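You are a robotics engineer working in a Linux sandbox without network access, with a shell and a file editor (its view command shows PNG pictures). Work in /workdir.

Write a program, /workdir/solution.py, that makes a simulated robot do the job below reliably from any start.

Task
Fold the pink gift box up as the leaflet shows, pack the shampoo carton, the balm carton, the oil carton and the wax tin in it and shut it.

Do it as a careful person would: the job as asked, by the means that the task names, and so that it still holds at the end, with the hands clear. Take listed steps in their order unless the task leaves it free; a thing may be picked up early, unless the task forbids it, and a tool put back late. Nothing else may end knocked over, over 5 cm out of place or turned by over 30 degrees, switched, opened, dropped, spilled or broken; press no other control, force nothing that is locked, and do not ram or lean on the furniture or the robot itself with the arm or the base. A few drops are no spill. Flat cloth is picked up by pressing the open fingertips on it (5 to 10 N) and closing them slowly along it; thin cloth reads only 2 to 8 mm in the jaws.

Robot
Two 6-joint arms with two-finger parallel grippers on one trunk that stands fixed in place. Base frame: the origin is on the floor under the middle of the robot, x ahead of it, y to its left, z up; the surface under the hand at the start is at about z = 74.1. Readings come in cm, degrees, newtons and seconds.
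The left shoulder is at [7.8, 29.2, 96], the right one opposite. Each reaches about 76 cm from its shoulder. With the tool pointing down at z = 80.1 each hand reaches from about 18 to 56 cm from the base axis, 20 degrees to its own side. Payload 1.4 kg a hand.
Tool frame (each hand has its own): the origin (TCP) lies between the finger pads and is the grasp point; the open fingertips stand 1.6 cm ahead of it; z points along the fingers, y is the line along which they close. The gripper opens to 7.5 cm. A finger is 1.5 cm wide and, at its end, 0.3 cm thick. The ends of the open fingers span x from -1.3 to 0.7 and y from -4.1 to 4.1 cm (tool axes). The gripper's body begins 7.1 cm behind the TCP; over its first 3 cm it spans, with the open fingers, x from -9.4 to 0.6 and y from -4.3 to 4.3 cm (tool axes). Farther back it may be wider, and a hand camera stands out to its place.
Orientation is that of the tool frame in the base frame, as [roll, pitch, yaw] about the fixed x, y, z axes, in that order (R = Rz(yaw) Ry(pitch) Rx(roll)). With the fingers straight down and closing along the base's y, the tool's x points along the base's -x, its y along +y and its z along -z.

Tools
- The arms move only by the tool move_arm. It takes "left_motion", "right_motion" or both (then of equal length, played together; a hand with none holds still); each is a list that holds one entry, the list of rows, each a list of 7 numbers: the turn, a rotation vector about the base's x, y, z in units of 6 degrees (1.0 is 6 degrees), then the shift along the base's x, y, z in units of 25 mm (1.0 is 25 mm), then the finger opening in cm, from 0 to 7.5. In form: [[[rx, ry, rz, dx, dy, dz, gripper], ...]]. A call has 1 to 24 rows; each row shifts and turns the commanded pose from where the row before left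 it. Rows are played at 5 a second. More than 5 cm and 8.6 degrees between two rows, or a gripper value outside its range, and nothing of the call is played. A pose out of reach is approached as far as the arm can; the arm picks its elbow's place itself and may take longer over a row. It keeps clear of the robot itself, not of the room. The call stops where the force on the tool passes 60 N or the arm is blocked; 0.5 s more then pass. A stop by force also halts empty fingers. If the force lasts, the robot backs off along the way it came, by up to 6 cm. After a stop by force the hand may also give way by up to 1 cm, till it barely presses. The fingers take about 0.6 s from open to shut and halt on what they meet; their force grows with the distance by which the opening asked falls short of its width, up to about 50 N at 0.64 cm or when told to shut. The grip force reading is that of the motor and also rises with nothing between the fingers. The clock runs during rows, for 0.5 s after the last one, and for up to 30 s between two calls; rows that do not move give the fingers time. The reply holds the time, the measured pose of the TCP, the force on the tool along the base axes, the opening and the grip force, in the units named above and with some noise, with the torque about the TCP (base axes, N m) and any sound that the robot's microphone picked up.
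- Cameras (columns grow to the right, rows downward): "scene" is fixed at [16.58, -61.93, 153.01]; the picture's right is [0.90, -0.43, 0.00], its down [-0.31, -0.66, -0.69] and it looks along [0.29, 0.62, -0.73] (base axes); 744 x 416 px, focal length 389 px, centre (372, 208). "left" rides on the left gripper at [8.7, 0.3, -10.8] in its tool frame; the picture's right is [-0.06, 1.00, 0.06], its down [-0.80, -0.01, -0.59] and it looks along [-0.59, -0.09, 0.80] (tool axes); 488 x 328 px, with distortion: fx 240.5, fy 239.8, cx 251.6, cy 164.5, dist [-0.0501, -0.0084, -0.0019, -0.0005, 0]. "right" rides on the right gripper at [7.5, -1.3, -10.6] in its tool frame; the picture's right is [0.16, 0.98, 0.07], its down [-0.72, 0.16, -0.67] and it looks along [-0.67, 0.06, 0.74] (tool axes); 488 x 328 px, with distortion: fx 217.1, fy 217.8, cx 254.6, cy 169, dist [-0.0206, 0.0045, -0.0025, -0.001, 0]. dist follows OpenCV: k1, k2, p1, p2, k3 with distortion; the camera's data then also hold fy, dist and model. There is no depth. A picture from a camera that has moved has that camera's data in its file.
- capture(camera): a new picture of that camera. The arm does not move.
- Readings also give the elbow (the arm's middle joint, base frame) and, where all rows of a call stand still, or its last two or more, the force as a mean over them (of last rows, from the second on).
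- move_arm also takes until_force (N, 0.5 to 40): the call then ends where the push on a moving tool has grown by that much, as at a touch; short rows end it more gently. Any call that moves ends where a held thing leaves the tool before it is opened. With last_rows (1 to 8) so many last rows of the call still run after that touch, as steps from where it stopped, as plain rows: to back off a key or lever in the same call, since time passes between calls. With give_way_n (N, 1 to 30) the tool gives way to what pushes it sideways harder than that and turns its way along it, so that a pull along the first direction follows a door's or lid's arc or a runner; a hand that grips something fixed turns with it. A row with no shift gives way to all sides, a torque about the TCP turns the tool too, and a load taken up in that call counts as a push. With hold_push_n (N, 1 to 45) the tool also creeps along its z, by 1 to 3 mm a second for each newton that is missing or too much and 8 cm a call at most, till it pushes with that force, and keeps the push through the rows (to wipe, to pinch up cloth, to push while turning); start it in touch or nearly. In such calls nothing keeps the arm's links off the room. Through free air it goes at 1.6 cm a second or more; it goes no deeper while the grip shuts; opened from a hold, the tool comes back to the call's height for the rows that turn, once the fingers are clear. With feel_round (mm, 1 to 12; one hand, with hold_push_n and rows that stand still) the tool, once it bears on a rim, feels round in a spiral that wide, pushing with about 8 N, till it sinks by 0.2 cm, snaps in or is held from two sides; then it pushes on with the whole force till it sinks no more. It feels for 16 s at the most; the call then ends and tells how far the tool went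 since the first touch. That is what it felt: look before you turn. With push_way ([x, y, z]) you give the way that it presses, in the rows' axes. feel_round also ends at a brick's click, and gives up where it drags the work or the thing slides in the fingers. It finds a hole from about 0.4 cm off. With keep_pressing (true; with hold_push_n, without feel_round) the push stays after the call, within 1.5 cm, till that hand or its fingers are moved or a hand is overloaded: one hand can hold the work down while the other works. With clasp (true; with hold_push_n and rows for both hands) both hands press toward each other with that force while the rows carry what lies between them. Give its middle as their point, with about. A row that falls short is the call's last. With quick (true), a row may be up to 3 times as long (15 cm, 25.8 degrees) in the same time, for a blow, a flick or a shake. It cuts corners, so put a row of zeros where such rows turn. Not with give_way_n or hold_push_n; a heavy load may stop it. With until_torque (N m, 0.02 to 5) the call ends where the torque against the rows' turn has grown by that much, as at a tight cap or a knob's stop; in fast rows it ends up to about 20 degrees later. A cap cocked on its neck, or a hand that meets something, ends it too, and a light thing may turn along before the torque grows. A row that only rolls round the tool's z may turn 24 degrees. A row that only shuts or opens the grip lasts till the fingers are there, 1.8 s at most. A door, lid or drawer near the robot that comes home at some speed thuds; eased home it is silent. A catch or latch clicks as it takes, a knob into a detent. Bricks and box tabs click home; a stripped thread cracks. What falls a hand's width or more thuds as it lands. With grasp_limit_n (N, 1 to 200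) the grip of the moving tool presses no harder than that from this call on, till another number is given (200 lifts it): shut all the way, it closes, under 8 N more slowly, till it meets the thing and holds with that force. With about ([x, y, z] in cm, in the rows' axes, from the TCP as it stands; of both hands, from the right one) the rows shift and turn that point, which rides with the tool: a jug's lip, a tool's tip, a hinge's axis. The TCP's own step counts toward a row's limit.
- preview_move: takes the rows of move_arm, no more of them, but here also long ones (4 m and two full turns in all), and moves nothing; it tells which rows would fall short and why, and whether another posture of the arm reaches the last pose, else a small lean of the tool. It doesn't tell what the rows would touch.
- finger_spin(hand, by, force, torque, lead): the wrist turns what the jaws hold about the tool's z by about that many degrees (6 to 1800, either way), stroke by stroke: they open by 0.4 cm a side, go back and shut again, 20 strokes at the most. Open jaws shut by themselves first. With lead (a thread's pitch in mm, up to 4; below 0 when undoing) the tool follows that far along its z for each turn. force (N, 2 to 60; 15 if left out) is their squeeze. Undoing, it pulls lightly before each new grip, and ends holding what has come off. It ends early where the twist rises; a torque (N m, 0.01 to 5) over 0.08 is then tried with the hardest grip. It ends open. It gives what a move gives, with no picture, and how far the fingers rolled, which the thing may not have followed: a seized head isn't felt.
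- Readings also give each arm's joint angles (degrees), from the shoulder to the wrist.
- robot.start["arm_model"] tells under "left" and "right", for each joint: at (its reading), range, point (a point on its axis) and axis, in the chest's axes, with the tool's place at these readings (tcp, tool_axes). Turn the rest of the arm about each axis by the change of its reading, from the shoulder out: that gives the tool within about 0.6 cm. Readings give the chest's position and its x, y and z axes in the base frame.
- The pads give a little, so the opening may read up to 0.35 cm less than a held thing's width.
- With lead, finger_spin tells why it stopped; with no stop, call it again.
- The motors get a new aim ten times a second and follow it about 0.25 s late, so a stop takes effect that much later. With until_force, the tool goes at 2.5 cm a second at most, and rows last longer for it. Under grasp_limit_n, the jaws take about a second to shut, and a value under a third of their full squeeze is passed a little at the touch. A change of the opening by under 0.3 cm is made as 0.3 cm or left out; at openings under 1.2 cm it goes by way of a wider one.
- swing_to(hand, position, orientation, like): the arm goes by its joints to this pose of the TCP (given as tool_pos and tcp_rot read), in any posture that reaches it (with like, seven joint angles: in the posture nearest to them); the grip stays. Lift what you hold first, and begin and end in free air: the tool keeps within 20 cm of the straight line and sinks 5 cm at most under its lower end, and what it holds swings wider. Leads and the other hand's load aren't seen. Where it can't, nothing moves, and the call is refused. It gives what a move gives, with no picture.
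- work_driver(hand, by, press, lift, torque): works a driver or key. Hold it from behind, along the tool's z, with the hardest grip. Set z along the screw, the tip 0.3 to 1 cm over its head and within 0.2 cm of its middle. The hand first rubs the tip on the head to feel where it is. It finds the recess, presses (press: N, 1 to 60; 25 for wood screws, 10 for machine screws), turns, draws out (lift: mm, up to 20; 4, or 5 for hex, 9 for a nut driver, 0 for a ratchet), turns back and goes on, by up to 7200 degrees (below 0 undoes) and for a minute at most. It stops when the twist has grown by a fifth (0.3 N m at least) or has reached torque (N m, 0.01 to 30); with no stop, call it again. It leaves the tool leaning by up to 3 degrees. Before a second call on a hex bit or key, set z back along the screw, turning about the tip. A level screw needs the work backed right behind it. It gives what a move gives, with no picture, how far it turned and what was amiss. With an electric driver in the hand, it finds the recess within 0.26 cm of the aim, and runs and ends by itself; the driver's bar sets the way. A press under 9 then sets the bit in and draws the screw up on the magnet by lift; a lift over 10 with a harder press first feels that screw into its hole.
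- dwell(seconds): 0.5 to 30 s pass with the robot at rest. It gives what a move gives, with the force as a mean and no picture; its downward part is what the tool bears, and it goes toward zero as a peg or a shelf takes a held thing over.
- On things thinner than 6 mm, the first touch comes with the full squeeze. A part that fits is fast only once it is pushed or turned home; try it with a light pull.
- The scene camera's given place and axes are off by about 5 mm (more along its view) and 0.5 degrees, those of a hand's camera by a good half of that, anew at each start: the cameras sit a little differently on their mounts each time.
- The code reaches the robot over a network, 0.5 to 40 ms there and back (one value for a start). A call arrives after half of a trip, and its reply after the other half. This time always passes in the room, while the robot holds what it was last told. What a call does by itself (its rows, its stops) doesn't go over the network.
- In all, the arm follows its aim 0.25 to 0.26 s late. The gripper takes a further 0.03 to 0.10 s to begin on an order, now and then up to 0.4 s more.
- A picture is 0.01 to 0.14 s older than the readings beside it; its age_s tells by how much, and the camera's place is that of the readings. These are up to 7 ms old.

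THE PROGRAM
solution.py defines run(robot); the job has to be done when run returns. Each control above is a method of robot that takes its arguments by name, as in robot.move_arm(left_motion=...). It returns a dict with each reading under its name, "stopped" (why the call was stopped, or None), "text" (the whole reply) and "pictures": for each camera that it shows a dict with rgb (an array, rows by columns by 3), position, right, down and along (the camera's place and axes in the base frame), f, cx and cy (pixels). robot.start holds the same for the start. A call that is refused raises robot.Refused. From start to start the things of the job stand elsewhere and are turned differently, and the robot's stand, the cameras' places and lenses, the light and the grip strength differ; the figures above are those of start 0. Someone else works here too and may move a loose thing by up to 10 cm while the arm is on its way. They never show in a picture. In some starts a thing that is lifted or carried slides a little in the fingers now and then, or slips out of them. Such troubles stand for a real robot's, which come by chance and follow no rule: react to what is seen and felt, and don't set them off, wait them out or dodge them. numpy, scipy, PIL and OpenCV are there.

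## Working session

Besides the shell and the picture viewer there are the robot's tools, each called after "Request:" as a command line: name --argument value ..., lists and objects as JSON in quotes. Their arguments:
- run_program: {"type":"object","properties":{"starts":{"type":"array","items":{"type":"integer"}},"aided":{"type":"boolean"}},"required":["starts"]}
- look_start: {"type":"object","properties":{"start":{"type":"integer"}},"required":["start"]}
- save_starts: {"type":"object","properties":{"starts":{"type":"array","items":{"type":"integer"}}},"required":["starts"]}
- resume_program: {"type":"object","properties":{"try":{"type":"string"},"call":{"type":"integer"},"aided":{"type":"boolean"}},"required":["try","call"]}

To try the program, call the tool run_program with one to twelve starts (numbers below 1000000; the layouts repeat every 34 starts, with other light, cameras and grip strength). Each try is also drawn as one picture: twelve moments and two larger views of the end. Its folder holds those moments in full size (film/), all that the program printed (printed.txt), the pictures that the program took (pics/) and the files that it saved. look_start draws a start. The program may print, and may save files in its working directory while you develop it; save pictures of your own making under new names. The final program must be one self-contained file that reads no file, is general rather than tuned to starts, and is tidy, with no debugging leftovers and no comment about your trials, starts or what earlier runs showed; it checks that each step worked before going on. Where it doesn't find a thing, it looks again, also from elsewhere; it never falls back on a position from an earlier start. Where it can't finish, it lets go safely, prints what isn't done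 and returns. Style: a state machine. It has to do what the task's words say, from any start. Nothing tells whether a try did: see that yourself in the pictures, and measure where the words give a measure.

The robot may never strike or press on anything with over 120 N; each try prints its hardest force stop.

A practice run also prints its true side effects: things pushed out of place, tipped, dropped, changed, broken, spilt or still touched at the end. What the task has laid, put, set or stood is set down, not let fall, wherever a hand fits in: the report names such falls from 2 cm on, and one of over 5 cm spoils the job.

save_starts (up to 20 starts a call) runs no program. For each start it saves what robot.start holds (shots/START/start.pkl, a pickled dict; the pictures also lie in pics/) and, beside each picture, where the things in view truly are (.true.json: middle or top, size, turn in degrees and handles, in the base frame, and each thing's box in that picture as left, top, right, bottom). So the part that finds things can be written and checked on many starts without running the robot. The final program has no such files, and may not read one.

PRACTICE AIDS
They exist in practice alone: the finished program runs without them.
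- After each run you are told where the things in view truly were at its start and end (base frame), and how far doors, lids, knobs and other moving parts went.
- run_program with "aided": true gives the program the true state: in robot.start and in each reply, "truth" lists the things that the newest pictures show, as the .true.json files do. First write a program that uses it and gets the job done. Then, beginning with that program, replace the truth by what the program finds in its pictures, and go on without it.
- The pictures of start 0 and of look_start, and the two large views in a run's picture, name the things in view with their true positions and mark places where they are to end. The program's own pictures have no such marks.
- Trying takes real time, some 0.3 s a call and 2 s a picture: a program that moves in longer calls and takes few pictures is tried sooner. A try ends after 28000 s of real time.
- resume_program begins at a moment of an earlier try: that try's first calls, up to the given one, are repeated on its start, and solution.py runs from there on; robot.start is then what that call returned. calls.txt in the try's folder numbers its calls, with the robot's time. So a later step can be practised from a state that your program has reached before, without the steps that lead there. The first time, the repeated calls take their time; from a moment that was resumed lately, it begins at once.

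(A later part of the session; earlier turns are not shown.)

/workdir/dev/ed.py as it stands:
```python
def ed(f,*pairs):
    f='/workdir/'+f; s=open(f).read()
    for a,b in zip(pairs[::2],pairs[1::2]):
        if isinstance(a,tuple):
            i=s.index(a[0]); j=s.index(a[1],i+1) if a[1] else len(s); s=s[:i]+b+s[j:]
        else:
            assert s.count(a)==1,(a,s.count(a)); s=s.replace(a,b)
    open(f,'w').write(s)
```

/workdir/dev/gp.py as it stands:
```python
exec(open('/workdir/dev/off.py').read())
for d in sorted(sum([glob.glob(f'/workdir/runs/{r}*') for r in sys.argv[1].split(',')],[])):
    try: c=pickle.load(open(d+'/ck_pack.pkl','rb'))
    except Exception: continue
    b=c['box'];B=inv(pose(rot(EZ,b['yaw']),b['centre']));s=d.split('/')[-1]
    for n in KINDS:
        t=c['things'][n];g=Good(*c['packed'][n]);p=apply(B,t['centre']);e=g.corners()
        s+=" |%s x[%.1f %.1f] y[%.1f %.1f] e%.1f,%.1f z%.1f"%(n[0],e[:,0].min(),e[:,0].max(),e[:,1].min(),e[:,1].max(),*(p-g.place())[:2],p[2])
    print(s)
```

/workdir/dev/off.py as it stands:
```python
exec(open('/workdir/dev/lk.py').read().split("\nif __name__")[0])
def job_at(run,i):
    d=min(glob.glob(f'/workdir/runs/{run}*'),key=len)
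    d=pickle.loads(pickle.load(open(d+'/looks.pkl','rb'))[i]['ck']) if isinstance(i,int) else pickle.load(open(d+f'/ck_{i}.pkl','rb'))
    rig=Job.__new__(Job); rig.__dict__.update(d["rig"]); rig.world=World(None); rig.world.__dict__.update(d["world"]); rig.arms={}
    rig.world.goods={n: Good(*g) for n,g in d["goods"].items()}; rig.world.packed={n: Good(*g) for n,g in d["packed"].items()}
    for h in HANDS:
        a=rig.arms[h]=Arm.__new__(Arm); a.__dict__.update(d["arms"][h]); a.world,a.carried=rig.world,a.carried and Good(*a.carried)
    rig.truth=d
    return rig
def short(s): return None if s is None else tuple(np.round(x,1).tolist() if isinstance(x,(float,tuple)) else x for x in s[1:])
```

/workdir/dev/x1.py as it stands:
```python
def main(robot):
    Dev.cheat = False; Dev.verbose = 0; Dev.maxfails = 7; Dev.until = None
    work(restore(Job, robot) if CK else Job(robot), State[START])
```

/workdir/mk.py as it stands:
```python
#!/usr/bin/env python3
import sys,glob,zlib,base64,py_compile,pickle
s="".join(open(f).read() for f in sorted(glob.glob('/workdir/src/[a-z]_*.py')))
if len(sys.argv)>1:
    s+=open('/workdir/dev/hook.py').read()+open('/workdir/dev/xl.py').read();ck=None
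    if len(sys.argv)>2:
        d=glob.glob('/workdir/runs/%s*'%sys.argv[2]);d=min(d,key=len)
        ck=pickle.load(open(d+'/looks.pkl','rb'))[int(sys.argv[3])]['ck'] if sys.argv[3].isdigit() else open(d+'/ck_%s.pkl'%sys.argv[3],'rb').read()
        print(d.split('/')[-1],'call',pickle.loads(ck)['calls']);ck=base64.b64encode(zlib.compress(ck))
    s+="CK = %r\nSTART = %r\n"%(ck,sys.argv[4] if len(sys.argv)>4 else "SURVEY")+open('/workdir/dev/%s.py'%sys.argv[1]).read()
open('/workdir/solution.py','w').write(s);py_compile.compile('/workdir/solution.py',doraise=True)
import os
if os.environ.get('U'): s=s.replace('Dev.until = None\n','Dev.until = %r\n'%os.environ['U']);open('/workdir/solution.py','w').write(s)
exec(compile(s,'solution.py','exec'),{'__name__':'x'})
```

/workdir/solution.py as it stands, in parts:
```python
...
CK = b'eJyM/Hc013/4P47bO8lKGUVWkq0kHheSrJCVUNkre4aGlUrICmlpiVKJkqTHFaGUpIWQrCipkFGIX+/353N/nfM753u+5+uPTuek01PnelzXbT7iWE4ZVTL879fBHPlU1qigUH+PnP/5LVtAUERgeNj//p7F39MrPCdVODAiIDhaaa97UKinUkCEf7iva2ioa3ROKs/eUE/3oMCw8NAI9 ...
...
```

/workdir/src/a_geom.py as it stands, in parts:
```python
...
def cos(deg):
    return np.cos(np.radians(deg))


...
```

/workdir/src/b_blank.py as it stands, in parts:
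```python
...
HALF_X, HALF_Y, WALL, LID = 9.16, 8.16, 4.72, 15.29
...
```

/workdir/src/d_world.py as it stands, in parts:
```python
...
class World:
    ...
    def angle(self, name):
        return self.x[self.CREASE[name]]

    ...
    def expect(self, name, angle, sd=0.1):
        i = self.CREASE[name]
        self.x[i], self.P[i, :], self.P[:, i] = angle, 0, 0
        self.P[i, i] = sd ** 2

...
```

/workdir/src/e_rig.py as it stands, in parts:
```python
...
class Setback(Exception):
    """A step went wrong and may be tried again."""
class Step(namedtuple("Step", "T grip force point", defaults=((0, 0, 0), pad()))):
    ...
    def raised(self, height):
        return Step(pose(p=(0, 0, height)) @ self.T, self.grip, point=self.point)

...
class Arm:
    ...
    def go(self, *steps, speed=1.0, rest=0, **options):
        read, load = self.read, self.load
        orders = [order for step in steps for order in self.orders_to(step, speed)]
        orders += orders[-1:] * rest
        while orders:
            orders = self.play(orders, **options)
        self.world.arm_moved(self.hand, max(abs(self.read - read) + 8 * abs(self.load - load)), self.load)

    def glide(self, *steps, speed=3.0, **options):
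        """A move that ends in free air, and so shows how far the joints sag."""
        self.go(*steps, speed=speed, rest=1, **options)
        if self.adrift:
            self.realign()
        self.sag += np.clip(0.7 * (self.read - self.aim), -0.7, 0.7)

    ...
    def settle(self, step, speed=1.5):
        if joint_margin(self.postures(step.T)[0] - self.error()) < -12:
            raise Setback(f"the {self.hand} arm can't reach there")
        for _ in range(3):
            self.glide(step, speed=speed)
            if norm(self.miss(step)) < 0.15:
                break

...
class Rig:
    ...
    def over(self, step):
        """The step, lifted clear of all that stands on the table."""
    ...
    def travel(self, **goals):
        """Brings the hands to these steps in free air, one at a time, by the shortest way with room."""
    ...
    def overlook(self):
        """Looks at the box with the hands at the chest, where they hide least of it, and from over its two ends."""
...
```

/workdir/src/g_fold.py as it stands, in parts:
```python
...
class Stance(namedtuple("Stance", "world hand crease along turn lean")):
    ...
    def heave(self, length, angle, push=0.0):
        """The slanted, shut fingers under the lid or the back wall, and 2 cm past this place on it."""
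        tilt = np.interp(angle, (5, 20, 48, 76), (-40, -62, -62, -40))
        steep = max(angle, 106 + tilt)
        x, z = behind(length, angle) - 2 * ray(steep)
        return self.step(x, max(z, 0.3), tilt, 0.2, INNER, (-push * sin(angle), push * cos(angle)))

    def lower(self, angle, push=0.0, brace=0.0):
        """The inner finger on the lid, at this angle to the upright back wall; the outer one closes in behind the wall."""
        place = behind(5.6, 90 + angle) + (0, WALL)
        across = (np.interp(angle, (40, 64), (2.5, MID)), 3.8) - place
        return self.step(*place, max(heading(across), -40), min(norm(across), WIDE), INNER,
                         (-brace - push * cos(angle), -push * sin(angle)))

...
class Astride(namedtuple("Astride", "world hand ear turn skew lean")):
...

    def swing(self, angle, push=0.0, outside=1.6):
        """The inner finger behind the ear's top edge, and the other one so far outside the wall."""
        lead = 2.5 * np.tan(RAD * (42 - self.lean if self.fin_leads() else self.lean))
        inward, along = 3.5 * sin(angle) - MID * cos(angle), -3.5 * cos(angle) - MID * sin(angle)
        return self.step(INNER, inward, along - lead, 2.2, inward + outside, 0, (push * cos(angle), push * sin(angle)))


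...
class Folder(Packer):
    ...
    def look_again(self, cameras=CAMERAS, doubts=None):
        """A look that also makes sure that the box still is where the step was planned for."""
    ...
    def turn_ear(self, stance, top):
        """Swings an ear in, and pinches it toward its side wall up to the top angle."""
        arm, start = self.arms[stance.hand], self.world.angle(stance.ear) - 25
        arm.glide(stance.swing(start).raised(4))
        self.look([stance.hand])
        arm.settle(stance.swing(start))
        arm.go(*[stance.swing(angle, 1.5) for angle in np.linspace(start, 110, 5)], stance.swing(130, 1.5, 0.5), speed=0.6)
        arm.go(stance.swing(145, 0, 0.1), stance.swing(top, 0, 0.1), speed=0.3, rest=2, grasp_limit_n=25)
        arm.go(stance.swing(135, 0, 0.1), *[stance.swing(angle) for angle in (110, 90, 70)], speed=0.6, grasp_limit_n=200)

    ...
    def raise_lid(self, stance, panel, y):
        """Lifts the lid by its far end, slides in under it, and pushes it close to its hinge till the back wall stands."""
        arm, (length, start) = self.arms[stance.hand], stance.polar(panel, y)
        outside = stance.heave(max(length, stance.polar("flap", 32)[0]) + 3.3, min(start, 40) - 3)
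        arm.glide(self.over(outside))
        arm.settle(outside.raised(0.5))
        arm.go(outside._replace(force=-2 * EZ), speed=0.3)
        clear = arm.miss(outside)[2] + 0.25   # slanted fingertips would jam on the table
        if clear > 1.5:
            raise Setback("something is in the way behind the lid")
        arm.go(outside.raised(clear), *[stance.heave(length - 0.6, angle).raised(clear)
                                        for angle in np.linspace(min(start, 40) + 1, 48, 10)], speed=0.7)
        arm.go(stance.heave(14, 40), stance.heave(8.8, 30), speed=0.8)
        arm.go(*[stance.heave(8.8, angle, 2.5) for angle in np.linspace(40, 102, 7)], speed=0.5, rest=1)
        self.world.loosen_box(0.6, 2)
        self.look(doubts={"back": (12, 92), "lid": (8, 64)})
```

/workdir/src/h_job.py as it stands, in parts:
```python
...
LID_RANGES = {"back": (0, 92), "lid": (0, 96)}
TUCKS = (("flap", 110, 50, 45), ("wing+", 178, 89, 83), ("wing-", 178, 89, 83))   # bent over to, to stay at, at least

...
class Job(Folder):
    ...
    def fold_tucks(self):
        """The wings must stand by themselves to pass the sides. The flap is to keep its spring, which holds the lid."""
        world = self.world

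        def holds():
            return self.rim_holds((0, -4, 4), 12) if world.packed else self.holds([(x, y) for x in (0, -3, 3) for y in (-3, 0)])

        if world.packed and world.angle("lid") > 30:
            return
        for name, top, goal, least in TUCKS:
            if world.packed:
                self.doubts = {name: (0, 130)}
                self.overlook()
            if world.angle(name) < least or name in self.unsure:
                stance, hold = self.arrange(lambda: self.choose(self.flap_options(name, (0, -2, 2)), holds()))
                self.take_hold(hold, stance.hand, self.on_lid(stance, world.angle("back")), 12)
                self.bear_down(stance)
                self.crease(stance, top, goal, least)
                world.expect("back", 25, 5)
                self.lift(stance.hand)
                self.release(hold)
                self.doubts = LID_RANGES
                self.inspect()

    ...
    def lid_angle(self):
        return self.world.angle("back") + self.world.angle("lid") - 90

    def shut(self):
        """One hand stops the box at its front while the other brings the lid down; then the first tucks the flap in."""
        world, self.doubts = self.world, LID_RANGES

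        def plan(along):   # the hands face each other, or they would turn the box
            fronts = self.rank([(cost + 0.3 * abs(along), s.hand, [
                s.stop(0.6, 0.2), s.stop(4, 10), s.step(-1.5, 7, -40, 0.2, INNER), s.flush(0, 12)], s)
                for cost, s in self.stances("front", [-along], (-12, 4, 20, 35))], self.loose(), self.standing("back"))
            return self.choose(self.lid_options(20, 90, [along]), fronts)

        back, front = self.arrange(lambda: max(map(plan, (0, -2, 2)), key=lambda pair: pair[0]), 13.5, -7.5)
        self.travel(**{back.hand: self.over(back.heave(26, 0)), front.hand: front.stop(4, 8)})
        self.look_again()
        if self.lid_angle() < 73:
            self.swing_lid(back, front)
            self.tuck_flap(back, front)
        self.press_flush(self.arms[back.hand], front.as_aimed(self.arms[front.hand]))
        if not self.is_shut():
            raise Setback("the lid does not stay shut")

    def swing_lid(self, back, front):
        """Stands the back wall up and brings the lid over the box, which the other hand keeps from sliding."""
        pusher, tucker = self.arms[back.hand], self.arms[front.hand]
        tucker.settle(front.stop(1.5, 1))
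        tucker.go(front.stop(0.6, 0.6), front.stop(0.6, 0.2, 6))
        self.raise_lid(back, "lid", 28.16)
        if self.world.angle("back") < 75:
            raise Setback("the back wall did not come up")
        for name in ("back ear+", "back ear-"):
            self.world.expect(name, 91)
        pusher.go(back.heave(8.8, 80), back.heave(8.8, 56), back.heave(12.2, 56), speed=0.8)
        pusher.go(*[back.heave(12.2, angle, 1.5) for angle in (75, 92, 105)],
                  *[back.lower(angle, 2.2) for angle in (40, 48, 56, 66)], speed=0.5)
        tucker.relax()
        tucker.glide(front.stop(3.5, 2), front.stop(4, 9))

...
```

```bash
cd /workdir && python3 - <<'E'
exec(open('dev/ed.py').read())
ed('src/g_fold.py', '''    def swing(self, angle, push=0.0, outside=1.6):
        """The inner finger behind the ear's top edge, and the other one so far outside the wall."""
''','''    def swing(self, angle, push=0.0, gap=1.0):
        """The inner finger behind the ear's top edge, and the other one clear of the wall or, with no gap, against it."""
        outside = 0.1 + gap * (1.5 + WALL * cos(min(self.world.angle("side" + self.ear[-1]), 90)))
''',
'''stance.swing(130, 1.5, 0.5), speed=0.6)
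        arm.go(stance.swing(145, 0, 0.1), stance.swing(top, 0, 0.1), speed=0.3, rest=2, grasp_limit_n=25)
        arm.go(stance.swing(135, 0, 0.1),''','''stance.swing(130, 1.5, 0.25), speed=0.6)
        arm.go(stance.swing(145, 0, 0), stance.swing(top, 0, 0), speed=0.3, rest=2, grasp_limit_n=25)
        arm.go(stance.swing(135, 0, 0),''')
E
grep -B32 "SETBACK the back wall" runs/115_start28/full.txt | sed 's/  */ /g' | cut -c1-130; grep -B8 -A6 "SETBACK the right arm was" runs/115_start22/full.txt | sed 's/  */ /g' | cut -c1-170
```

```text
 r [-10.7 -8.4 20.4] m [ 0.1 0. -0. ] F [0 0 0] g0.4/0 
 l [-0.2 19.9 15.2] m [ 0.1 -0.1 -0.2] F [ 0 -1 0] g0.5/0 
 r [ -0.5 -12.1 15.4] m [-0. -0.1 0. ] F [1 0 0] g0.4/0 
 look#55 c555 0.00 [-0.1 -0.3 -0.2 0.4] flap:24/25
 look#56 c558 lrs 0.89 [-0.1 -0.3 -0.2 0.5] 
 r [ -6.3 -28.5 17.4] m [-0.2 -0. -0. ] F [-1 0 0] g0.4/0 
 l [-5.6 43.5 19.5] m [-0.1 -0.1 0.1] F [ 0 1 -1] g3.0/0 
 look#57 c563 lrs 0.84 [-0.1 -0.3 -0.2 0.4] 
 cpu 6
== raise_back
 r [ 2.7 -3.9 7.5] m [-0.3 0.3 -0. ] F [1 0 0] g3.0/0 
 l [ 0.1 34.2 7.4] m [ 0.1 0.2 -0.1] F [0 0 0] g0.2/0 
 look#58 c568 lrs 0.87 [-0.1 -0.3 -0.2 0.4] 
 press right [3.0, -4.2, 0.3] 330 3 3.0 14
 r [ 3.4 -4. 1.8] m [0.4 0.2 0.5] F [ 0 -1 -1] g3.0/0 box=37.5,-7.6,0,t0
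 r [ 3. -4.1 1.2] m [ 0. 0.1 -0.1] F [ 0 -1 -1] g3.0/0 box=37.5,-8.0,-1,t0
 r [ 3. -4. 0.5] m [-0. 0.2 0.2] F [ 1 -1 -20] g3.0/0 box=37.6,-8.6,-1,t0
 raise_lid left back 0 -90 4 flap 32
 l [ 0.1 34.3 7.4] m [ 0.1 0.1 -0.2] F [-1 -1 0] g0.2/0 
 l [ 0. 34.1 1.1] m [ 0. -0.1 0.3] F [ 0 1 -1] g0.2/0 
 l [-0.1 34.2 0.8] m [-0.1 -0.1 -0. ] F [1 1 0] g0.2/0 
 l [ 0.1 34.4 0.5] m [0.1 0.2 0.2] F [ 0 0 -4] g0.2/0 
 l [ 0.2 22.7 15.7] m [ 0.2 0.3 -0.4] F [-1 -1 0] g0.2/0 lid=15 flap=32
 l [ 0.5 14.6 3.9] m [0.5 0.2 0.8] F [ 2 -4 -3] g0.2/0 back=2 lid=46 box=37.8,-8.9,-2,t0
 l [0.2 6.4 7.8] m [ 0.2 -0.4 1. ] F [ 4 -3 -2] g0.2/0 back=71 lid=49
 look#59 c582 lrs 0.80 [-0.1 -0.2 -0.2 0.4] back:65/71 lid:58/49
 l [ 0.3 32.2 10.6] m [0.3 0.1 0.2] F [ 1 2 -1] g0.2/0 back=33 lid=23 flap=25
 look#60 c587 lrs 0.76 [-0.1 -0.2 -0.2 0.4] back:32/33 lid:24/23
 l [ 0.7 32.5 10.6] m [0.2 0.1 0. ] F [0 1 0] g0.2/0 
 r [ 2.8 -2.6 0.5] m [-0.1 -0.1 0.2] F [-1 -1 0] g3.0/0 
 r [ 2.8 -2.9 7.2] m [-0. -0.3 -0.3] F [0 0 0] g3.0/0 
 look#61 c593 lrs 0.79 [-0.1 -0.3 -0.2 0.4] back:32/33 lid:24/23
SETBACK the back wall did not come up raise_back ['raise_back']
 r [-5.7 43.3 3. ] m [-0.1 -0. 0.2] F [ 0 -1 0] g5.0/0 
 r [-5.6 43.3 2.8] m [ 0.1 0. -0.1] F [0 0 0] g5.0/0 
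 r [-5.7 43.3 1.1] m [-0.1 -0. 0.1] F [0 0 0] g5.0/0 
 r [-5.6 43.3 0.9] m [ 0.1 -0.1 -0.1] F [-1 0 0] g2.6/10 
 r [-5.7 42.7 7.7] m [-0.2 -0. 0.1] F [ 0 -1 1] g2.6/10 
 stow Grasp(hand='right', turn=180, lean=20)
 >> stopped in row 8 (right hand): the held thing left the tool; the commanded pose is now the measured one [0.9, -0.1, 1.0] [1.8, -0.5, 0.3]
 r [-6.6 31.5 7.9] m [-12.3 33.3 0.4] F [2 0 0] g1.6/0 
SETBACK the right arm was stopped after_stop ['pack', 'f', 'stow']
 cpu 9
== recover
 l [ 17.7 -25.9 17.7] m [ 0.1 0. -0. ] F [2 1 0] g5.6/0 
 r [-6.5 31.4 7.8] m [ 0.1 -0.1 -0.1] F [ 1 0 -1] g1.6/0 
 l [ 17.8 -25.9 17.7] m [0.1 0. 0. ] F [ 1 0 -1] g7.5/0 
 r [-6.4 31.5 7.7] m [ 0.1 0. -0.2] F [1 1 0] g5.1/0 
```

```bash
cd /workdir && python3 - <<'E'
exec(open('dev/ed.py').read())
ed('src/g_fold.py', '''        arm.glide(self.over(outside))
        arm.settle(outside.raised(0.5))
''','''        arm.glide(self.over(outside))
        self.look_again()
        arm.settle(outside.raised(0.5))
''')
ed('src/h_job.py', '''        self.raise_lid(back, "lid", 28.16)
        if self.world.angle("back") < 75:
            raise Setback("the back wall did not come up")
        for name in ("back ear+", "back ear-"):
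            self.world.expect(name, 91)
        pusher.go(back.heave(8.8, 80), back.heave(8.8, 56), back.heave(12.2, 56), speed=0.8)
        pusher.go(*[back.heave(12.2, angle, 1.5) for angle in (75, 92, 105)],
                  *[back.lower(angle, 2.2) for angle in (40, 48, 56, 66)], speed=0.5)
''','''        if self.lid_angle() < 20:
            self.raise_lid(back, "lid", 28.16)
            if self.world.angle("back") < 70:
                raise Setback("the back wall did not come up")
            pusher.go(back.heave(8.8, 80), back.heave(8.8, 56), back.heave(12.2, 56), speed=0.8)
            pusher.go(*[back.heave(12.2, angle, 1.5) for angle in (75, 92, 105)], speed=0.5)
        else:
            self.travel(**{back.hand: self.over(back.lower(30))})
            pusher.go(back.lower(30))
        pusher.go(*[back.lower(angle, 2.2) for angle in (40, 48, 56, 66)], speed=0.5)
        for name in ("back ear+", "back ear-"):
            self.world.expect(name, 91)
''',
'''        if world.packed and world.angle("lid") > 30:
            return
        for name, top, goal, least in TUCKS:
            if world.packed:
                self.doubts = {name: (0, 130)}
                self.overlook()
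            if world.angle(name) < least or name in self.unsure:
''','''        for name, top, goal, least in TUCKS:
            if world.packed and self.lid_angle() < AJAR:
                self.doubts = {name: (0, 130)}
                self.overlook()
            if world.packed and world.angle("lid") > 30:   # such a lid can't be pressed flat again
                continue
            if world.angle(name) < least or name in self.unsure:
''',
'''        if self.lid_angle() < 73:
''','''        if self.lid_angle() < AJAR:
''',
'''TUCKS = (("flap"''','''AJAR = 73   # from this angle of the lid on, its flap is in the box
TUCKS = (("flap"''')
E
sed -i 's/maxfails = 7/maxfails = 14/' dev/x1.py
grep -n "^== \|SETBACK\|^CK" runs/108_start25/full.txt | tail -22 | cut -c1-170;  grep -n "^== \|SETBACK\|^CK" runs/108_start27/full.txt | tail -16 | cut -c1-170
```

```text
1080:SETBACK the lid does not stay shut shut ['shut']
1082:== recover
1097:== fold_tucks
1098:CK fold_tucks c1205 t=1604 w-=88 lid=50 back=49 be-=90 fe-=90 flap=32 s-=90 w+=95 front=89 rim=83 inner=96 be+=90 s+=90 fe+=90 box=37.9,-10.4,-13,t0
1100:== pack
1101:CK pack c1205 t=1604 w-=88 lid=50 back=49 be-=90 fe-=90 flap=32 s-=90 w+=95 front=89 rim=83 inner=96 be+=90 s+=90 fe+=90 box=37.9,-10.4,-13,t0
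1103:== shut
1121:SETBACK the back wall did not come up swing_lid ['shut', 'swing_lid']
1123:== recover
1138:== fold_tucks
1139:CK fold_tucks c1244 t=1690 w-=88 lid=52 back=52 be-=89 fe-=90 flap=32 s-=90 w+=95 front=89 rim=83 inner=96 be+=90 s+=90 fe+=90 box=38.7,-8.3,-14,t0
1141:== pack
1142:CK pack c1244 t=1690 w-=88 lid=52 back=52 be-=89 fe-=90 flap=32 s-=90 w+=95 front=89 rim=83 inner=96 be+=90 s+=90 fe+=90 box=38.7,-8.3,-14,t0
1144:== shut
1160:SETBACK the back wall did not come up swing_lid ['shut', 'swing_lid']
1162:== recover
1177:== fold_tucks
1178:CK fold_tucks c1281 t=1752 w-=88 lid=52 back=52 be-=89 fe-=90 flap=32 s-=90 w+=95 front=89 rim=83 inner=96 be+=90 s+=90 fe+=90 box=39.2,-6.6,-13,t0
1180:== pack
1181:CK pack c1281 t=1752 w-=88 lid=52 back=52 be-=89 fe-=90 flap=32 s-=90 w+=95 front=89 rim=83 inner=96 be+=90 s+=90 fe+=90 box=39.2,-6.6,-13,t0
1183:== shut
1290:SETBACK the flap does not bend in tuck_flap ['shut', 'tuck_flap']
1015:== shut
1090:SETBACK the lid does not stay shut shut ['shut']
1092:== recover
1108:== fold_tucks
1109:CK fold_tucks c1201 t=1673 fe-=90 flap=-103 s-=92 inner=98 rim=81 front=89 be-=90 fe+=90 back=87 s+=90 w-=91 lid=95 w+=94 be+=92 box=35.0,-38.4,-1,t17
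1111:== pack
1112:CK pack c1201 t=1673 fe-=90 flap=-103 s-=92 inner=98 rim=81 front=89 be-=90 fe+=90 back=87 s+=90 w-=91 lid=95 w+=94 be+=92 box=35.0,-38.4,-1,t17
1114:== shut
1120:SETBACK the box has been moved look_again ['shut', 'arrange', 'move_box']
1122:== recover
1136:== fold_tucks
1137:CK fold_tucks c1225 t=1745 fe-=90 flap=-81 s-=92 inner=98 rim=81 front=90 be-=90 fe+=90 back=86 s+=90 w-=91 lid=79 w+=88 be+=89 box=40.0,-23.0,91,t38
1139:== pack
1140:CK pack c1225 t=1745 fe-=90 flap=-81 s-=92 inner=98 rim=81 front=90 be-=90 fe+=90 back=86 s+=90 w-=91 lid=79 w+=88 be+=89 box=40.0,-23.0,91,t38
1142:== shut
1149:SETBACK the box has been moved look_again ['shut', 'arrange', 'move_box']
```

```bash
cd /workdir && L=$(sed -n 1082,1097p runs/108_start25/full.txt | grep -o "look#[0-9]*" | tail -1 | cut -c6-); echo $L; ./mk.py x1 108_start25 $L TUCKS
```

```text
132
108_start25 call 1205
```

Request:
resume_program --try "108_start25" --call 1205 --aided true

```text
start 25: the program ran to its end; ended at 1768 s after 121 calls; force stops 1, the hardest at 60 N; side effects: none; picture: runs/118_start25/film.png
truly, at the start (base frame, cm): pink gift box middle [39.8, -5.1, 74.2], turned 8.0 degrees; shampoo carton middle [55.7, -33.9, 75.2], turned -102.0 degrees; pink gift box inside top [39.8, -5.0, 74.4], turned 8.0 degrees; balm carton middle [29.6, -35.8, 75.2], turned 55.0 degrees; oil carton middle [48.1, 43.0, 75.2], turned -130.0 degrees; wax tin middle [37.6, 29.5, 75.2], turned -136.0 degrees; pink gift box left lid wing middle [26.5, 14.0, 74.2], turned to 0.0 degrees (shut 90.0, open 0.0); pink gift box lid middle [37.0, 15.2, 74.2], turned to 0.0 degrees (shut 90.0, open 0.0); pink gift box back wall middle [38.4, 5.3, 74.2], turned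 to -0.0 degrees (shut 90.0, open 0.0); pink gift box left back ear middle [27.0, 3.6, 74.2], turned to 0.0 degrees (shut 90.0, open 0.0); pink gift box left front ear middle [29.9, -17.4, 74.2], turned to 0.0 degrees (shut 90.0, open 0.0); pink gift box lid flap middle [35.6, 24.6, 74.2], turned to -0.0 degrees (shut 90.0, open 0.0); pink gift box left side middle [28.4, -6.8, 74.2], turned to -0.0 degrees (shut 90.0, open 0.0); pink gift box right lid wing middle [47.3, 17.0, 74.2], turned to 0.0 degrees (shut 90.0, open 0.0); pink gift box front wall middle [41.3, -15.6, 74.2], turned to 0.0 degrees (shut 90.0, open 0.0); pink gift box wall top middle [41.7, -18.2, 74.2], turned to 0.0 degrees (shut 90.0, open 0.0)
truly, at the end (base frame, cm): pink gift box wall top middle [36.5, -18.1, 79.0], turned to 83.3 degrees (shut 90.0, open 0.0); pink gift box front wall middle [36.4, -18.4, 76.6], turned to 89.4 degrees (shut 90.0, open 0.0); pink gift box inner wall middle [36.6, -17.7, 76.7], turned to 95.7 degrees (shut 90.0, open 0.0); pink gift box lid flap middle [36.7, -17.3, 77.0], turned to 86.8 degrees (shut 90.0, open 0.0); pink gift box lid middle [39.2, -10.0, 78.9], turned to 92.8 degrees (shut 90.0, open 0.0); pink gift box right side middle [47.6, -13.5, 76.6], turned to 89.6 degrees (shut 90.0, open 0.0); pink gift box left lid wing middle [30.7, -7.5, 77.1], turned to 87.7 degrees (shut 90.0, open 0.0); pink gift box left side middle [30.2, -7.8, 76.6], turned to 89.5 degrees (shut 90.0, open 0.0); pink gift box back wall middle [41.5, -2.8, 76.6], turned to 87.3 degrees (shut 90.0, open 0.0); dryer nozzle middle [-0.9, 59.8, 78.1], turned -1.0 degrees
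truly, parts that move: pink gift box left lid wing turns from 90 (shut) to 0 (open) degrees: 0 at the start, 0 to 172 on the way, 87.7 at the end; pink gift box lid turns from 90 (shut) to 0 (open) degrees: 0 at the start, -0.4 to 92.8 on the way, 92.8 at the end; pink gift box back wall turns from 90 (shut) to 0 (open) degrees: -0 at the start, -0.6 to 90.6 on the way, 87.3 at the end; pink gift box left back ear turns from 90 (shut) to 0 (open) degrees: 0 at the start, -26.9 to 172 on the way, 89.4 at the end; pink gift box left front ear turns from 90 (shut) to 0 (open) degrees: 0 at the start, -26.9 to 172 on the way, 89.6 at the end; pink gift box lid flap turns from 90 (shut) to 0 (open) degrees: -0 at the start, -0 to 137.1 on the way, 86.8 at the end; pink gift box left side turns from 90 (shut) to 0 (open) degrees: -0 at the start, -0 to 148.4 on the way, 89.5 at the end; pink gift box right lid wing turns from 90 (shut) to 0 (open) degrees: 0 at the start, 0 to 172 on the way, 94.6 at the end
```

```bash
cd /workdir; R=$(ls -d runs/1* | tail -1); echo $R; sed 's/  */ /g; s/\[ /[/g; s/ \]/]/g' $R/full.txt | cut -c1-135 | head -110
```

```text
runs/118_start25
== fold_tucks
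 l [-17.1 22.5 20.2] m [-0.2 0. -0.2] F [-1 1 0] g0.5/0 
 realign left [0.3 0.3 0.2 -0.4 -0.2 -0.] [0. -0.1 0.1 0. 0.1 0.2] False
 r [-9.5 -8.5 20.4] m [-0.1 0.1 -0.] F [-1 0 0] g0.6/0 
 realign right [0.1 -0.3 0. -0.6 0.1 -0.1] [0.2 -0.2 0.1 -0. 0.2 -0.] False
 l [-5. 19.3 15.2] m [0.1 0. -0.2] F [2 0 0] g0.5/0 
 r [3. -11.7 15.3] m [0.5 0.1 -0.1] F [0 0 0] g0.6/0 
 look#0 c1217 0.00 [-0.2 0.5 -0. -0.4] flap:33/32
 l [-16.9 22.9 20.5] m [-0.1 0.3 0.1] F [-1 0 0] g0.5/0 
 r [-9.6 -8.4 20.4] m [-0.2 0.2 -0.] F [-1 1 -1] g0.6/0 
 l [-5.1 19.1 15.5] m [-0. -0.3 0.1] F [3 -1 0] g0.5/0 
 r [2.4 -11.7 15.4] m [-0. 0. 0.] F [1 0 0] g0.6/0 
 look#1 c1227 0.00 [-0.2 0.5 -0. -0.5] w+:93/95
 l [-16.8 22.6 20.2] m [0.1 0.1 -0.2] F [-1 1 -1] g0.5/0 
 r [-9.3 -8.6 20.6] m [0.1 -0.1 0.2] F [-1 -1 0] g0.6/0 
 l [-5.4 19.2 15.4] m [-0.3 -0.2 0.] F [2 0 -1] g0.5/0 
 r [2.2 -11.7 15.] m [-0.2 0.1 -0.4] F [1 2 1] g0.6/0 
 look#2 c1237 0.00 [-0.2 0.5 -0. -0.5] w-:88/88
CK fold_tucks c1237 t=1660 w-=88 lid=50 back=49 be-=90 fe-=90 flap=32 s-=90 w+=95 front=89 rim=83 inner=96 be+=90 s+=90 fe+=90 box=37.9
 cpu 14
== pack
CK pack c1237 t=1660 w-=88 lid=50 back=49 be-=90 fe-=90 flap=32 s-=90 w+=95 front=89 rim=83 inner=96 be+=90 s+=90 fe+=90 box=37.9,-10.4
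 cpu 0
== shut
 l [-0.2 33.6 7.4] m [-0.2 0.2 -0.1] F [-1 0 0] g0.2/0 
 r [-1.2 -12.3 8.2] m [-0.3 0.1 0.] F [2 -1 0] g0.1/0 
 look#3 c1242 lrs 0.77 [-0.2 0.5 -0.1 -0.5] 
 r [0.2 -9.6 1.] m [0.2 0.1 0.] F [0 0 -1] g0.1/0 
 r [-0.2 -9.7 0.8] m [-0.2 -0. -0.2] F [2 -1 -1] g0.1/0 
 r [-0.2 -9.6 0.8] m [-0.2 0.1 -0.2] F [0 1 1] g0.1/0 
 r [0.2 -8.9 0.5] m [0.2 -0.2 0.3] F [2 3 -10] g0.1/0 
 raise_lid left back 0 -90 35 lid 28.2
 l [-0. 26.8 13.6] m [-0. 0.1 0.] F [0 0 0] g0.2/0 
 look#4 c1250 lrs 0.80 [-0.2 0.5 -0.1 -0.5] 
 l [0.1 26.6 14.] m [0.1 -0.1 -0.1] F [0 -1 1] g0.2/0 
 l [-0.2 26.7 12.9] m [-0.2 0.1 -0.7] F [1 0 -1] g0.2/0 
 l [-0. 18.9 11.7] m [-0. -0. 0.1] F [0 0 0] g0.2/0 
 l [0.1 14.3 3.3] m [0.1 -0.1 0.3] F [1 -1 -2] g0.2/0 
 l [-0.1 6.1 7.6] m [-0.1 -0.8 0.8] F [1 -1 -1] g0.2/0 lid=59 back=77 box=37.7,-11.0,-13,t0
 look#5 c1258 lrs 0.79 [-0.2 0.5 -0.1 0.6] lid:51/59 back:85/77
 l [0.1 14. 8.5] m [0.1 -0. 0.] F [-1 0 2] g0.2/0 lid=53 back=52
 l [-0.1 5.2 10.4] m [-0.1 -0.5 0.4] F [2 -1 -1] g0.2/0 lid=58 back=73
 l [1.2 2.8 9.] m [1.2 -0.4 1.8] F [3 -4 -6] g6.2/0 back=90 box=38.5,-11.2,-18,t0
 r [-0.7 -8.9 0.9] m [0.2 0.1 0.3] F [-2 0 1] g0.1/0 
 r [0.2 -12.1 9.3] m [0.2 0.1 0.3] F [0 -1 0] g0.1/0 
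 look#6 c1266 lrs 0.82 [-0.4 0.6 -0.1 0.1] lid:60/59 back:88/90
 l [0.2 2.4 8.5] m [1.2 -0.5 1.8] F [1 -2 -5] g6.2/0 lid=67 back=85 box=38.4,-11.9,-19,t0
 look#7 c1270 lrs 0.85 [-0.4 0.7 -0.1 0.1] lid:69/67 back:83/85
 l [-0. 2.5 8.] m [1.3 -0.3 1.7] F [0 -2 -4] g6.2/0 back=88
 look#8 c1274 lrs 0.81 [-0.2 0.6 -0.1 0.] lid:69/68 back:87/88
 bend_flap left back 0 -90 35 right front 0 90 -12 76.6 1.5
 r [-0.2 -8.3 12.7] m [-0.2 0.1 0.1] F [0 0 0] g0.1/0 
 r [-0. -8.4 12.7] m [-0. 0. 0.1] F [0 -1 0] g0.1/0 
 look#9 c1277 r 0.84 [-0.2 0.6 -0.1 0.1] 
 r [-0.1 -8.5 11.2] m [-0.1 0. -0.1] F [0 0 0] g0.1/0 lid=69 flap=34
 r [0. -8.3 9.6] m [0. 0. -0.1] F [-2 1 -1] g0.1/0 lid=73 flap=46
 l [-0.1 2.4 8.] m [1.3 -0.3 1.7] F [1 -2 -4] g6.2/0 
 r [0.1 -7.9 9.] m [0.1 0. 0.] F [-2 0 -1] g0.1/0 flap=58
 l [-0. 2.4 8.] m [1.4 -0.3 1.7] F [1 -1 -6] g6.2/0 
 r [0.1 -7.2 8.3] m [0.1 0. -0.1] F [0 3 -1] g0.1/0 lid=76 back=85 flap=78
 l [0. 2.6 7.9] m [1.4 -0.2 1.6] F [4 -2 -3] g6.2/0 
 r [0.1 -6.5 8.1] m [0.1 -0. 0.1] F [-1 3 -2] g0.1/0 flap=93
 l [0.1 2.7 7.9] m [1.5 -0. 1.6] F [1 -2 -5] g6.2/0 
 r [0.1 -6.5 8.2] m [0.1 -0.1 0.1] F [0 4 -1] g0.1/0 
 l [0.1 2.7 7.9] m [1.5 -0. 1.6] F [0 -2 -5] g6.2/0 
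 look#10 c1291 lrs 0.89 [-0.2 0.6 -0.1 -0.3] flap:94/93
 r [-0. -6.6 8.1] m [0.1 -0.1 0.1] F [0 4 -1] g0.1/0 flap=98
 l [0.1 2.6 8.] m [1.6 -0.1 1.7] F [0 -2 -5] g6.2/0 flap=94 box=38.7,-11.6,-20,t0
 r [0. -6.5 8.] m [0.1 -0.1 -0.] F [-2 4 0] g0.1/0 
 l [0.1 2.7 8.] m [1.6 -0.1 1.7] F [0 -1 -5] g6.2/0 
 look#11 c1298 lrs 0.88 [-0.2 0.5 -0.1 0.2] flap:97/94
 r [0. -6.7 6.9] m [0.1 -0.1 -0.3] F [-1 4 -1] g0.1/0 lid=80 flap=98 box=38.9,-11.3,-20,t0
 l [-0.1 2.9 7.5] m [1.6 0.2 1.6] F [-2 0 -4] g5.9/0 flap=88 box=39.0,-10.9,-19,t0
 r [0.1 -6.6 5.9] m [0.2 0. -0.2] F [-1 3 -1] g0.1/0 lid=82 flap=91
 l [-0.1 2.8 7.1] m [1.6 0.2 1.5] F [1 -2 -5] g5.9/0 
 r [0.1 -6.6 5.6] m [0.2 0.1 0.4] F [1 2 -4] g0.1/0 
 l [-0.2 2.8 6.7] m [1.5 0.3 1.5] F [2 -3 -6] g5.9/0 
 r [0. -8.8 7.9] m [0.1 0.1 0.1] F [0 -1 1] g0.1/0 
 l [-0.2 2.7 5.9] m [1.5 0.2 1.4] F [0 0 -6] g5.9/0 lid=88 back=87
 r [-0. -7.8 10.6] m [0.1 -0. 0.1] F [1 0 -1] g1.8/0 
 look#12 c1310 lrs 0.84 [-0.3 0.4 -0.1 0.1] lid:89/88
 r [-0. -7.8 7.7] m [0.1 -0. -0.1] F [-1 1 0] g1.8/0 
 r [-0.1 -7.8 7.7] m [-0. -0.1 -0.2] F [0 1 -1] g1.8/0 
 r [-0.2 -7.9 7.7] m [-0.1 -0.2 -0.2] F [0 0 0] g1.8/0 
 r [0.1 -7.7 5.3] m [0.2 0.1 0.2] F [0 0 -12] g1.8/0 lid=93 flap=87 box=38.9,-10.6,-18,t0
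 l [0. 4.6 5.9] m [0.1 -0.3 0.3] F [1 0 0] g5.9/0 
 l [-0.1 4.6 11.1] m [-0.1 -0. 0.1] F [-1 0 0] g7.5/0 
 r [-0.9 -6.8 5.8] m [-0.1 -0. 0.3] F [-1 -1 0] g1.8/0 
 r [-0.8 -6.8 8.8] m [0.1 0. 0.3] F [0 0 0] g1.8/0 
 look#13 c1321 lrs 0.84 [-0.1 0.4 -0.1 -0.4] lid:96/93 back:83/87
CK shut c1321 t=1754 w-=88 lid=93 back=87 be-=89 fe-=90 flap=87 s-=90 w+=95 front=89 rim=83 inner=96 be+=90 s+=90 fe+=90 box=38.9,-10.6
 cpu 19
== clear_up
 l [-21.5 41.5 17.2] m [-0.2 -0.1 -0.2] F [-1 0 0] g7.5/0 
 r [1.4 -26.6 17.7] m [0.1 0.1 0.3] F [0 0 0] g1.8/0 
 look#14 c1326 lrs 0.81 [-0.2 0.4 -0.1 -0.4] lid:92/93 back:85/87
CK clear_up c1326 t=1768 w-=88 lid=93 back=87 be-=89 fe-=90 flap=87 s-=90 w+=95 front=89 rim=83 inner=96 be+=90 s+=90 fe+=90 box=38.9,-
 cpu 6
END call 1326 t=1768 w-=88 lid=93 back=87 be-=89 fe-=90 flap=87 s-=90 w+=95 front=89 rim=83 inner=96 be+=90 s+=90 fe+=90 box=38.9,-10.6
```

```bash
cd /workdir && ./mk.py x1 && cat > dev/sb.sh <<'E'
#!/bin/bash
# sb.sh RUNNO : setbacks and end state per start
for d in /workdir/runs/${1}_start*; do echo "-- $(basename $d) $(tail -1 $d/full.txt | grep -o 'call [0-9]*\| lid=[0-9-]*\| flap=[0-9-]*\| w.=[0-9-]*\| back=[0-9-]*' | tr -d '\n') $(grep -c '^CK clear_up' $d/full.txt)"; grep "SETBACK\|Traceback\|Error" $d/full.txt | cut -c9-110 | uniq -c | sed 's/^ *//' | head -14; python3 /workdir/dev/gp.py $(basename $d) 2>&1 | tail -1 | sed 's/ e[-0-9.,]* / /g' | cut -d' ' -f2- | cut -c1-170; done
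E
chmod +x dev/sb.sh; dev/sb.sh 115 | grep -v "^[0-9]"
```

```text
-- 115_start22 call 1223 w+=94 lid=94 back=88 flap=85 w-=95 1
|b x[-6.8 -3.0] y[-4.1 6.8] z1.3 |s x[-2.7 7.5] y[2.7 7.3] z1.2 |o x[4.2 6.9] y[-6.5 1.7] z1.2 |w x[-1.7 3.6] y[-4.7 0.5] z1.3
-- 115_start23 call 1078 w-=92 back=88 lid=93 flap=86 w+=95 1
|b x[-7.3 -3.4] y[-4.8 6.2] z1.2 |s x[-3.3 6.3] y[2.8 7.5] z1.2 |o x[4.5 7.5] y[-4.9 2.8] z1.2 |w x[-1.7 3.7] y[-5.1 0.4] z1.1
-- 115_start24 call 1086 lid=94 flap=86 w+=99 w-=89 back=87 1
|b x[-7.5 -3.8] y[-5.3 4.6] z1.2 |s x[-2.8 7.1] y[2.8 7.5] z1.3 |o x[4.9 7.4] y[-5.1 2.4] z1.3 |w x[-2.5 2.7] y[-4.0 1.2] z1.3
-- 115_start25 call 1044 w-=88 lid=94 back=87 flap=85 w+=95 1
|b x[-7.8 -4.4] y[-4.5 5.0] z1.3 |s x[-4.2 6.5] y[2.1 7.5] z1.3 |o x[4.3 7.2] y[-6.7 1.7] z1.3 |w x[-2.9 2.3] y[-4.1 1.1] z1.3
-- 115_start26 call 1079 back=88 w-=97 lid=95 flap=85 w+=95 1
|b x[-7.6 -3.8] y[-4.4 6.0] z1.2 |s x[-3.6 7.4] y[2.8 8.0] z1.4 |o x[4.5 7.7] y[-5.5 2.6] z1.3 |w x[-1.8 2.9] y[-4.2 0.5] z1.2
-- 115_start27 call 1118 flap=86 back=87 w-=99 lid=93 w+=98 1
|b x[-7.8 -3.6] y[-5.3 5.3] z1.3 |s x[-3.2 7.0] y[2.7 7.8] z1.2 |o x[4.2 7.0] y[-6.0 2.4] z1.3 |w x[-2.9 2.5] y[-4.3 1.1] z1.3
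-- 115_start28 call 1108 w-=94 back=88 lid=94 flap=85 w+=99 1
|b x[-7.5 -3.3] y[-5.4 5.4] z1.2 |s x[-3.3 6.3] y[2.8 7.2] z1.2 |o x[4.5 7.3] y[-5.3 3.0] z1.3 |w x[-1.7 3.9] y[-4.7 0.8] z1.3
-- 115_start6 call 1136 0
```

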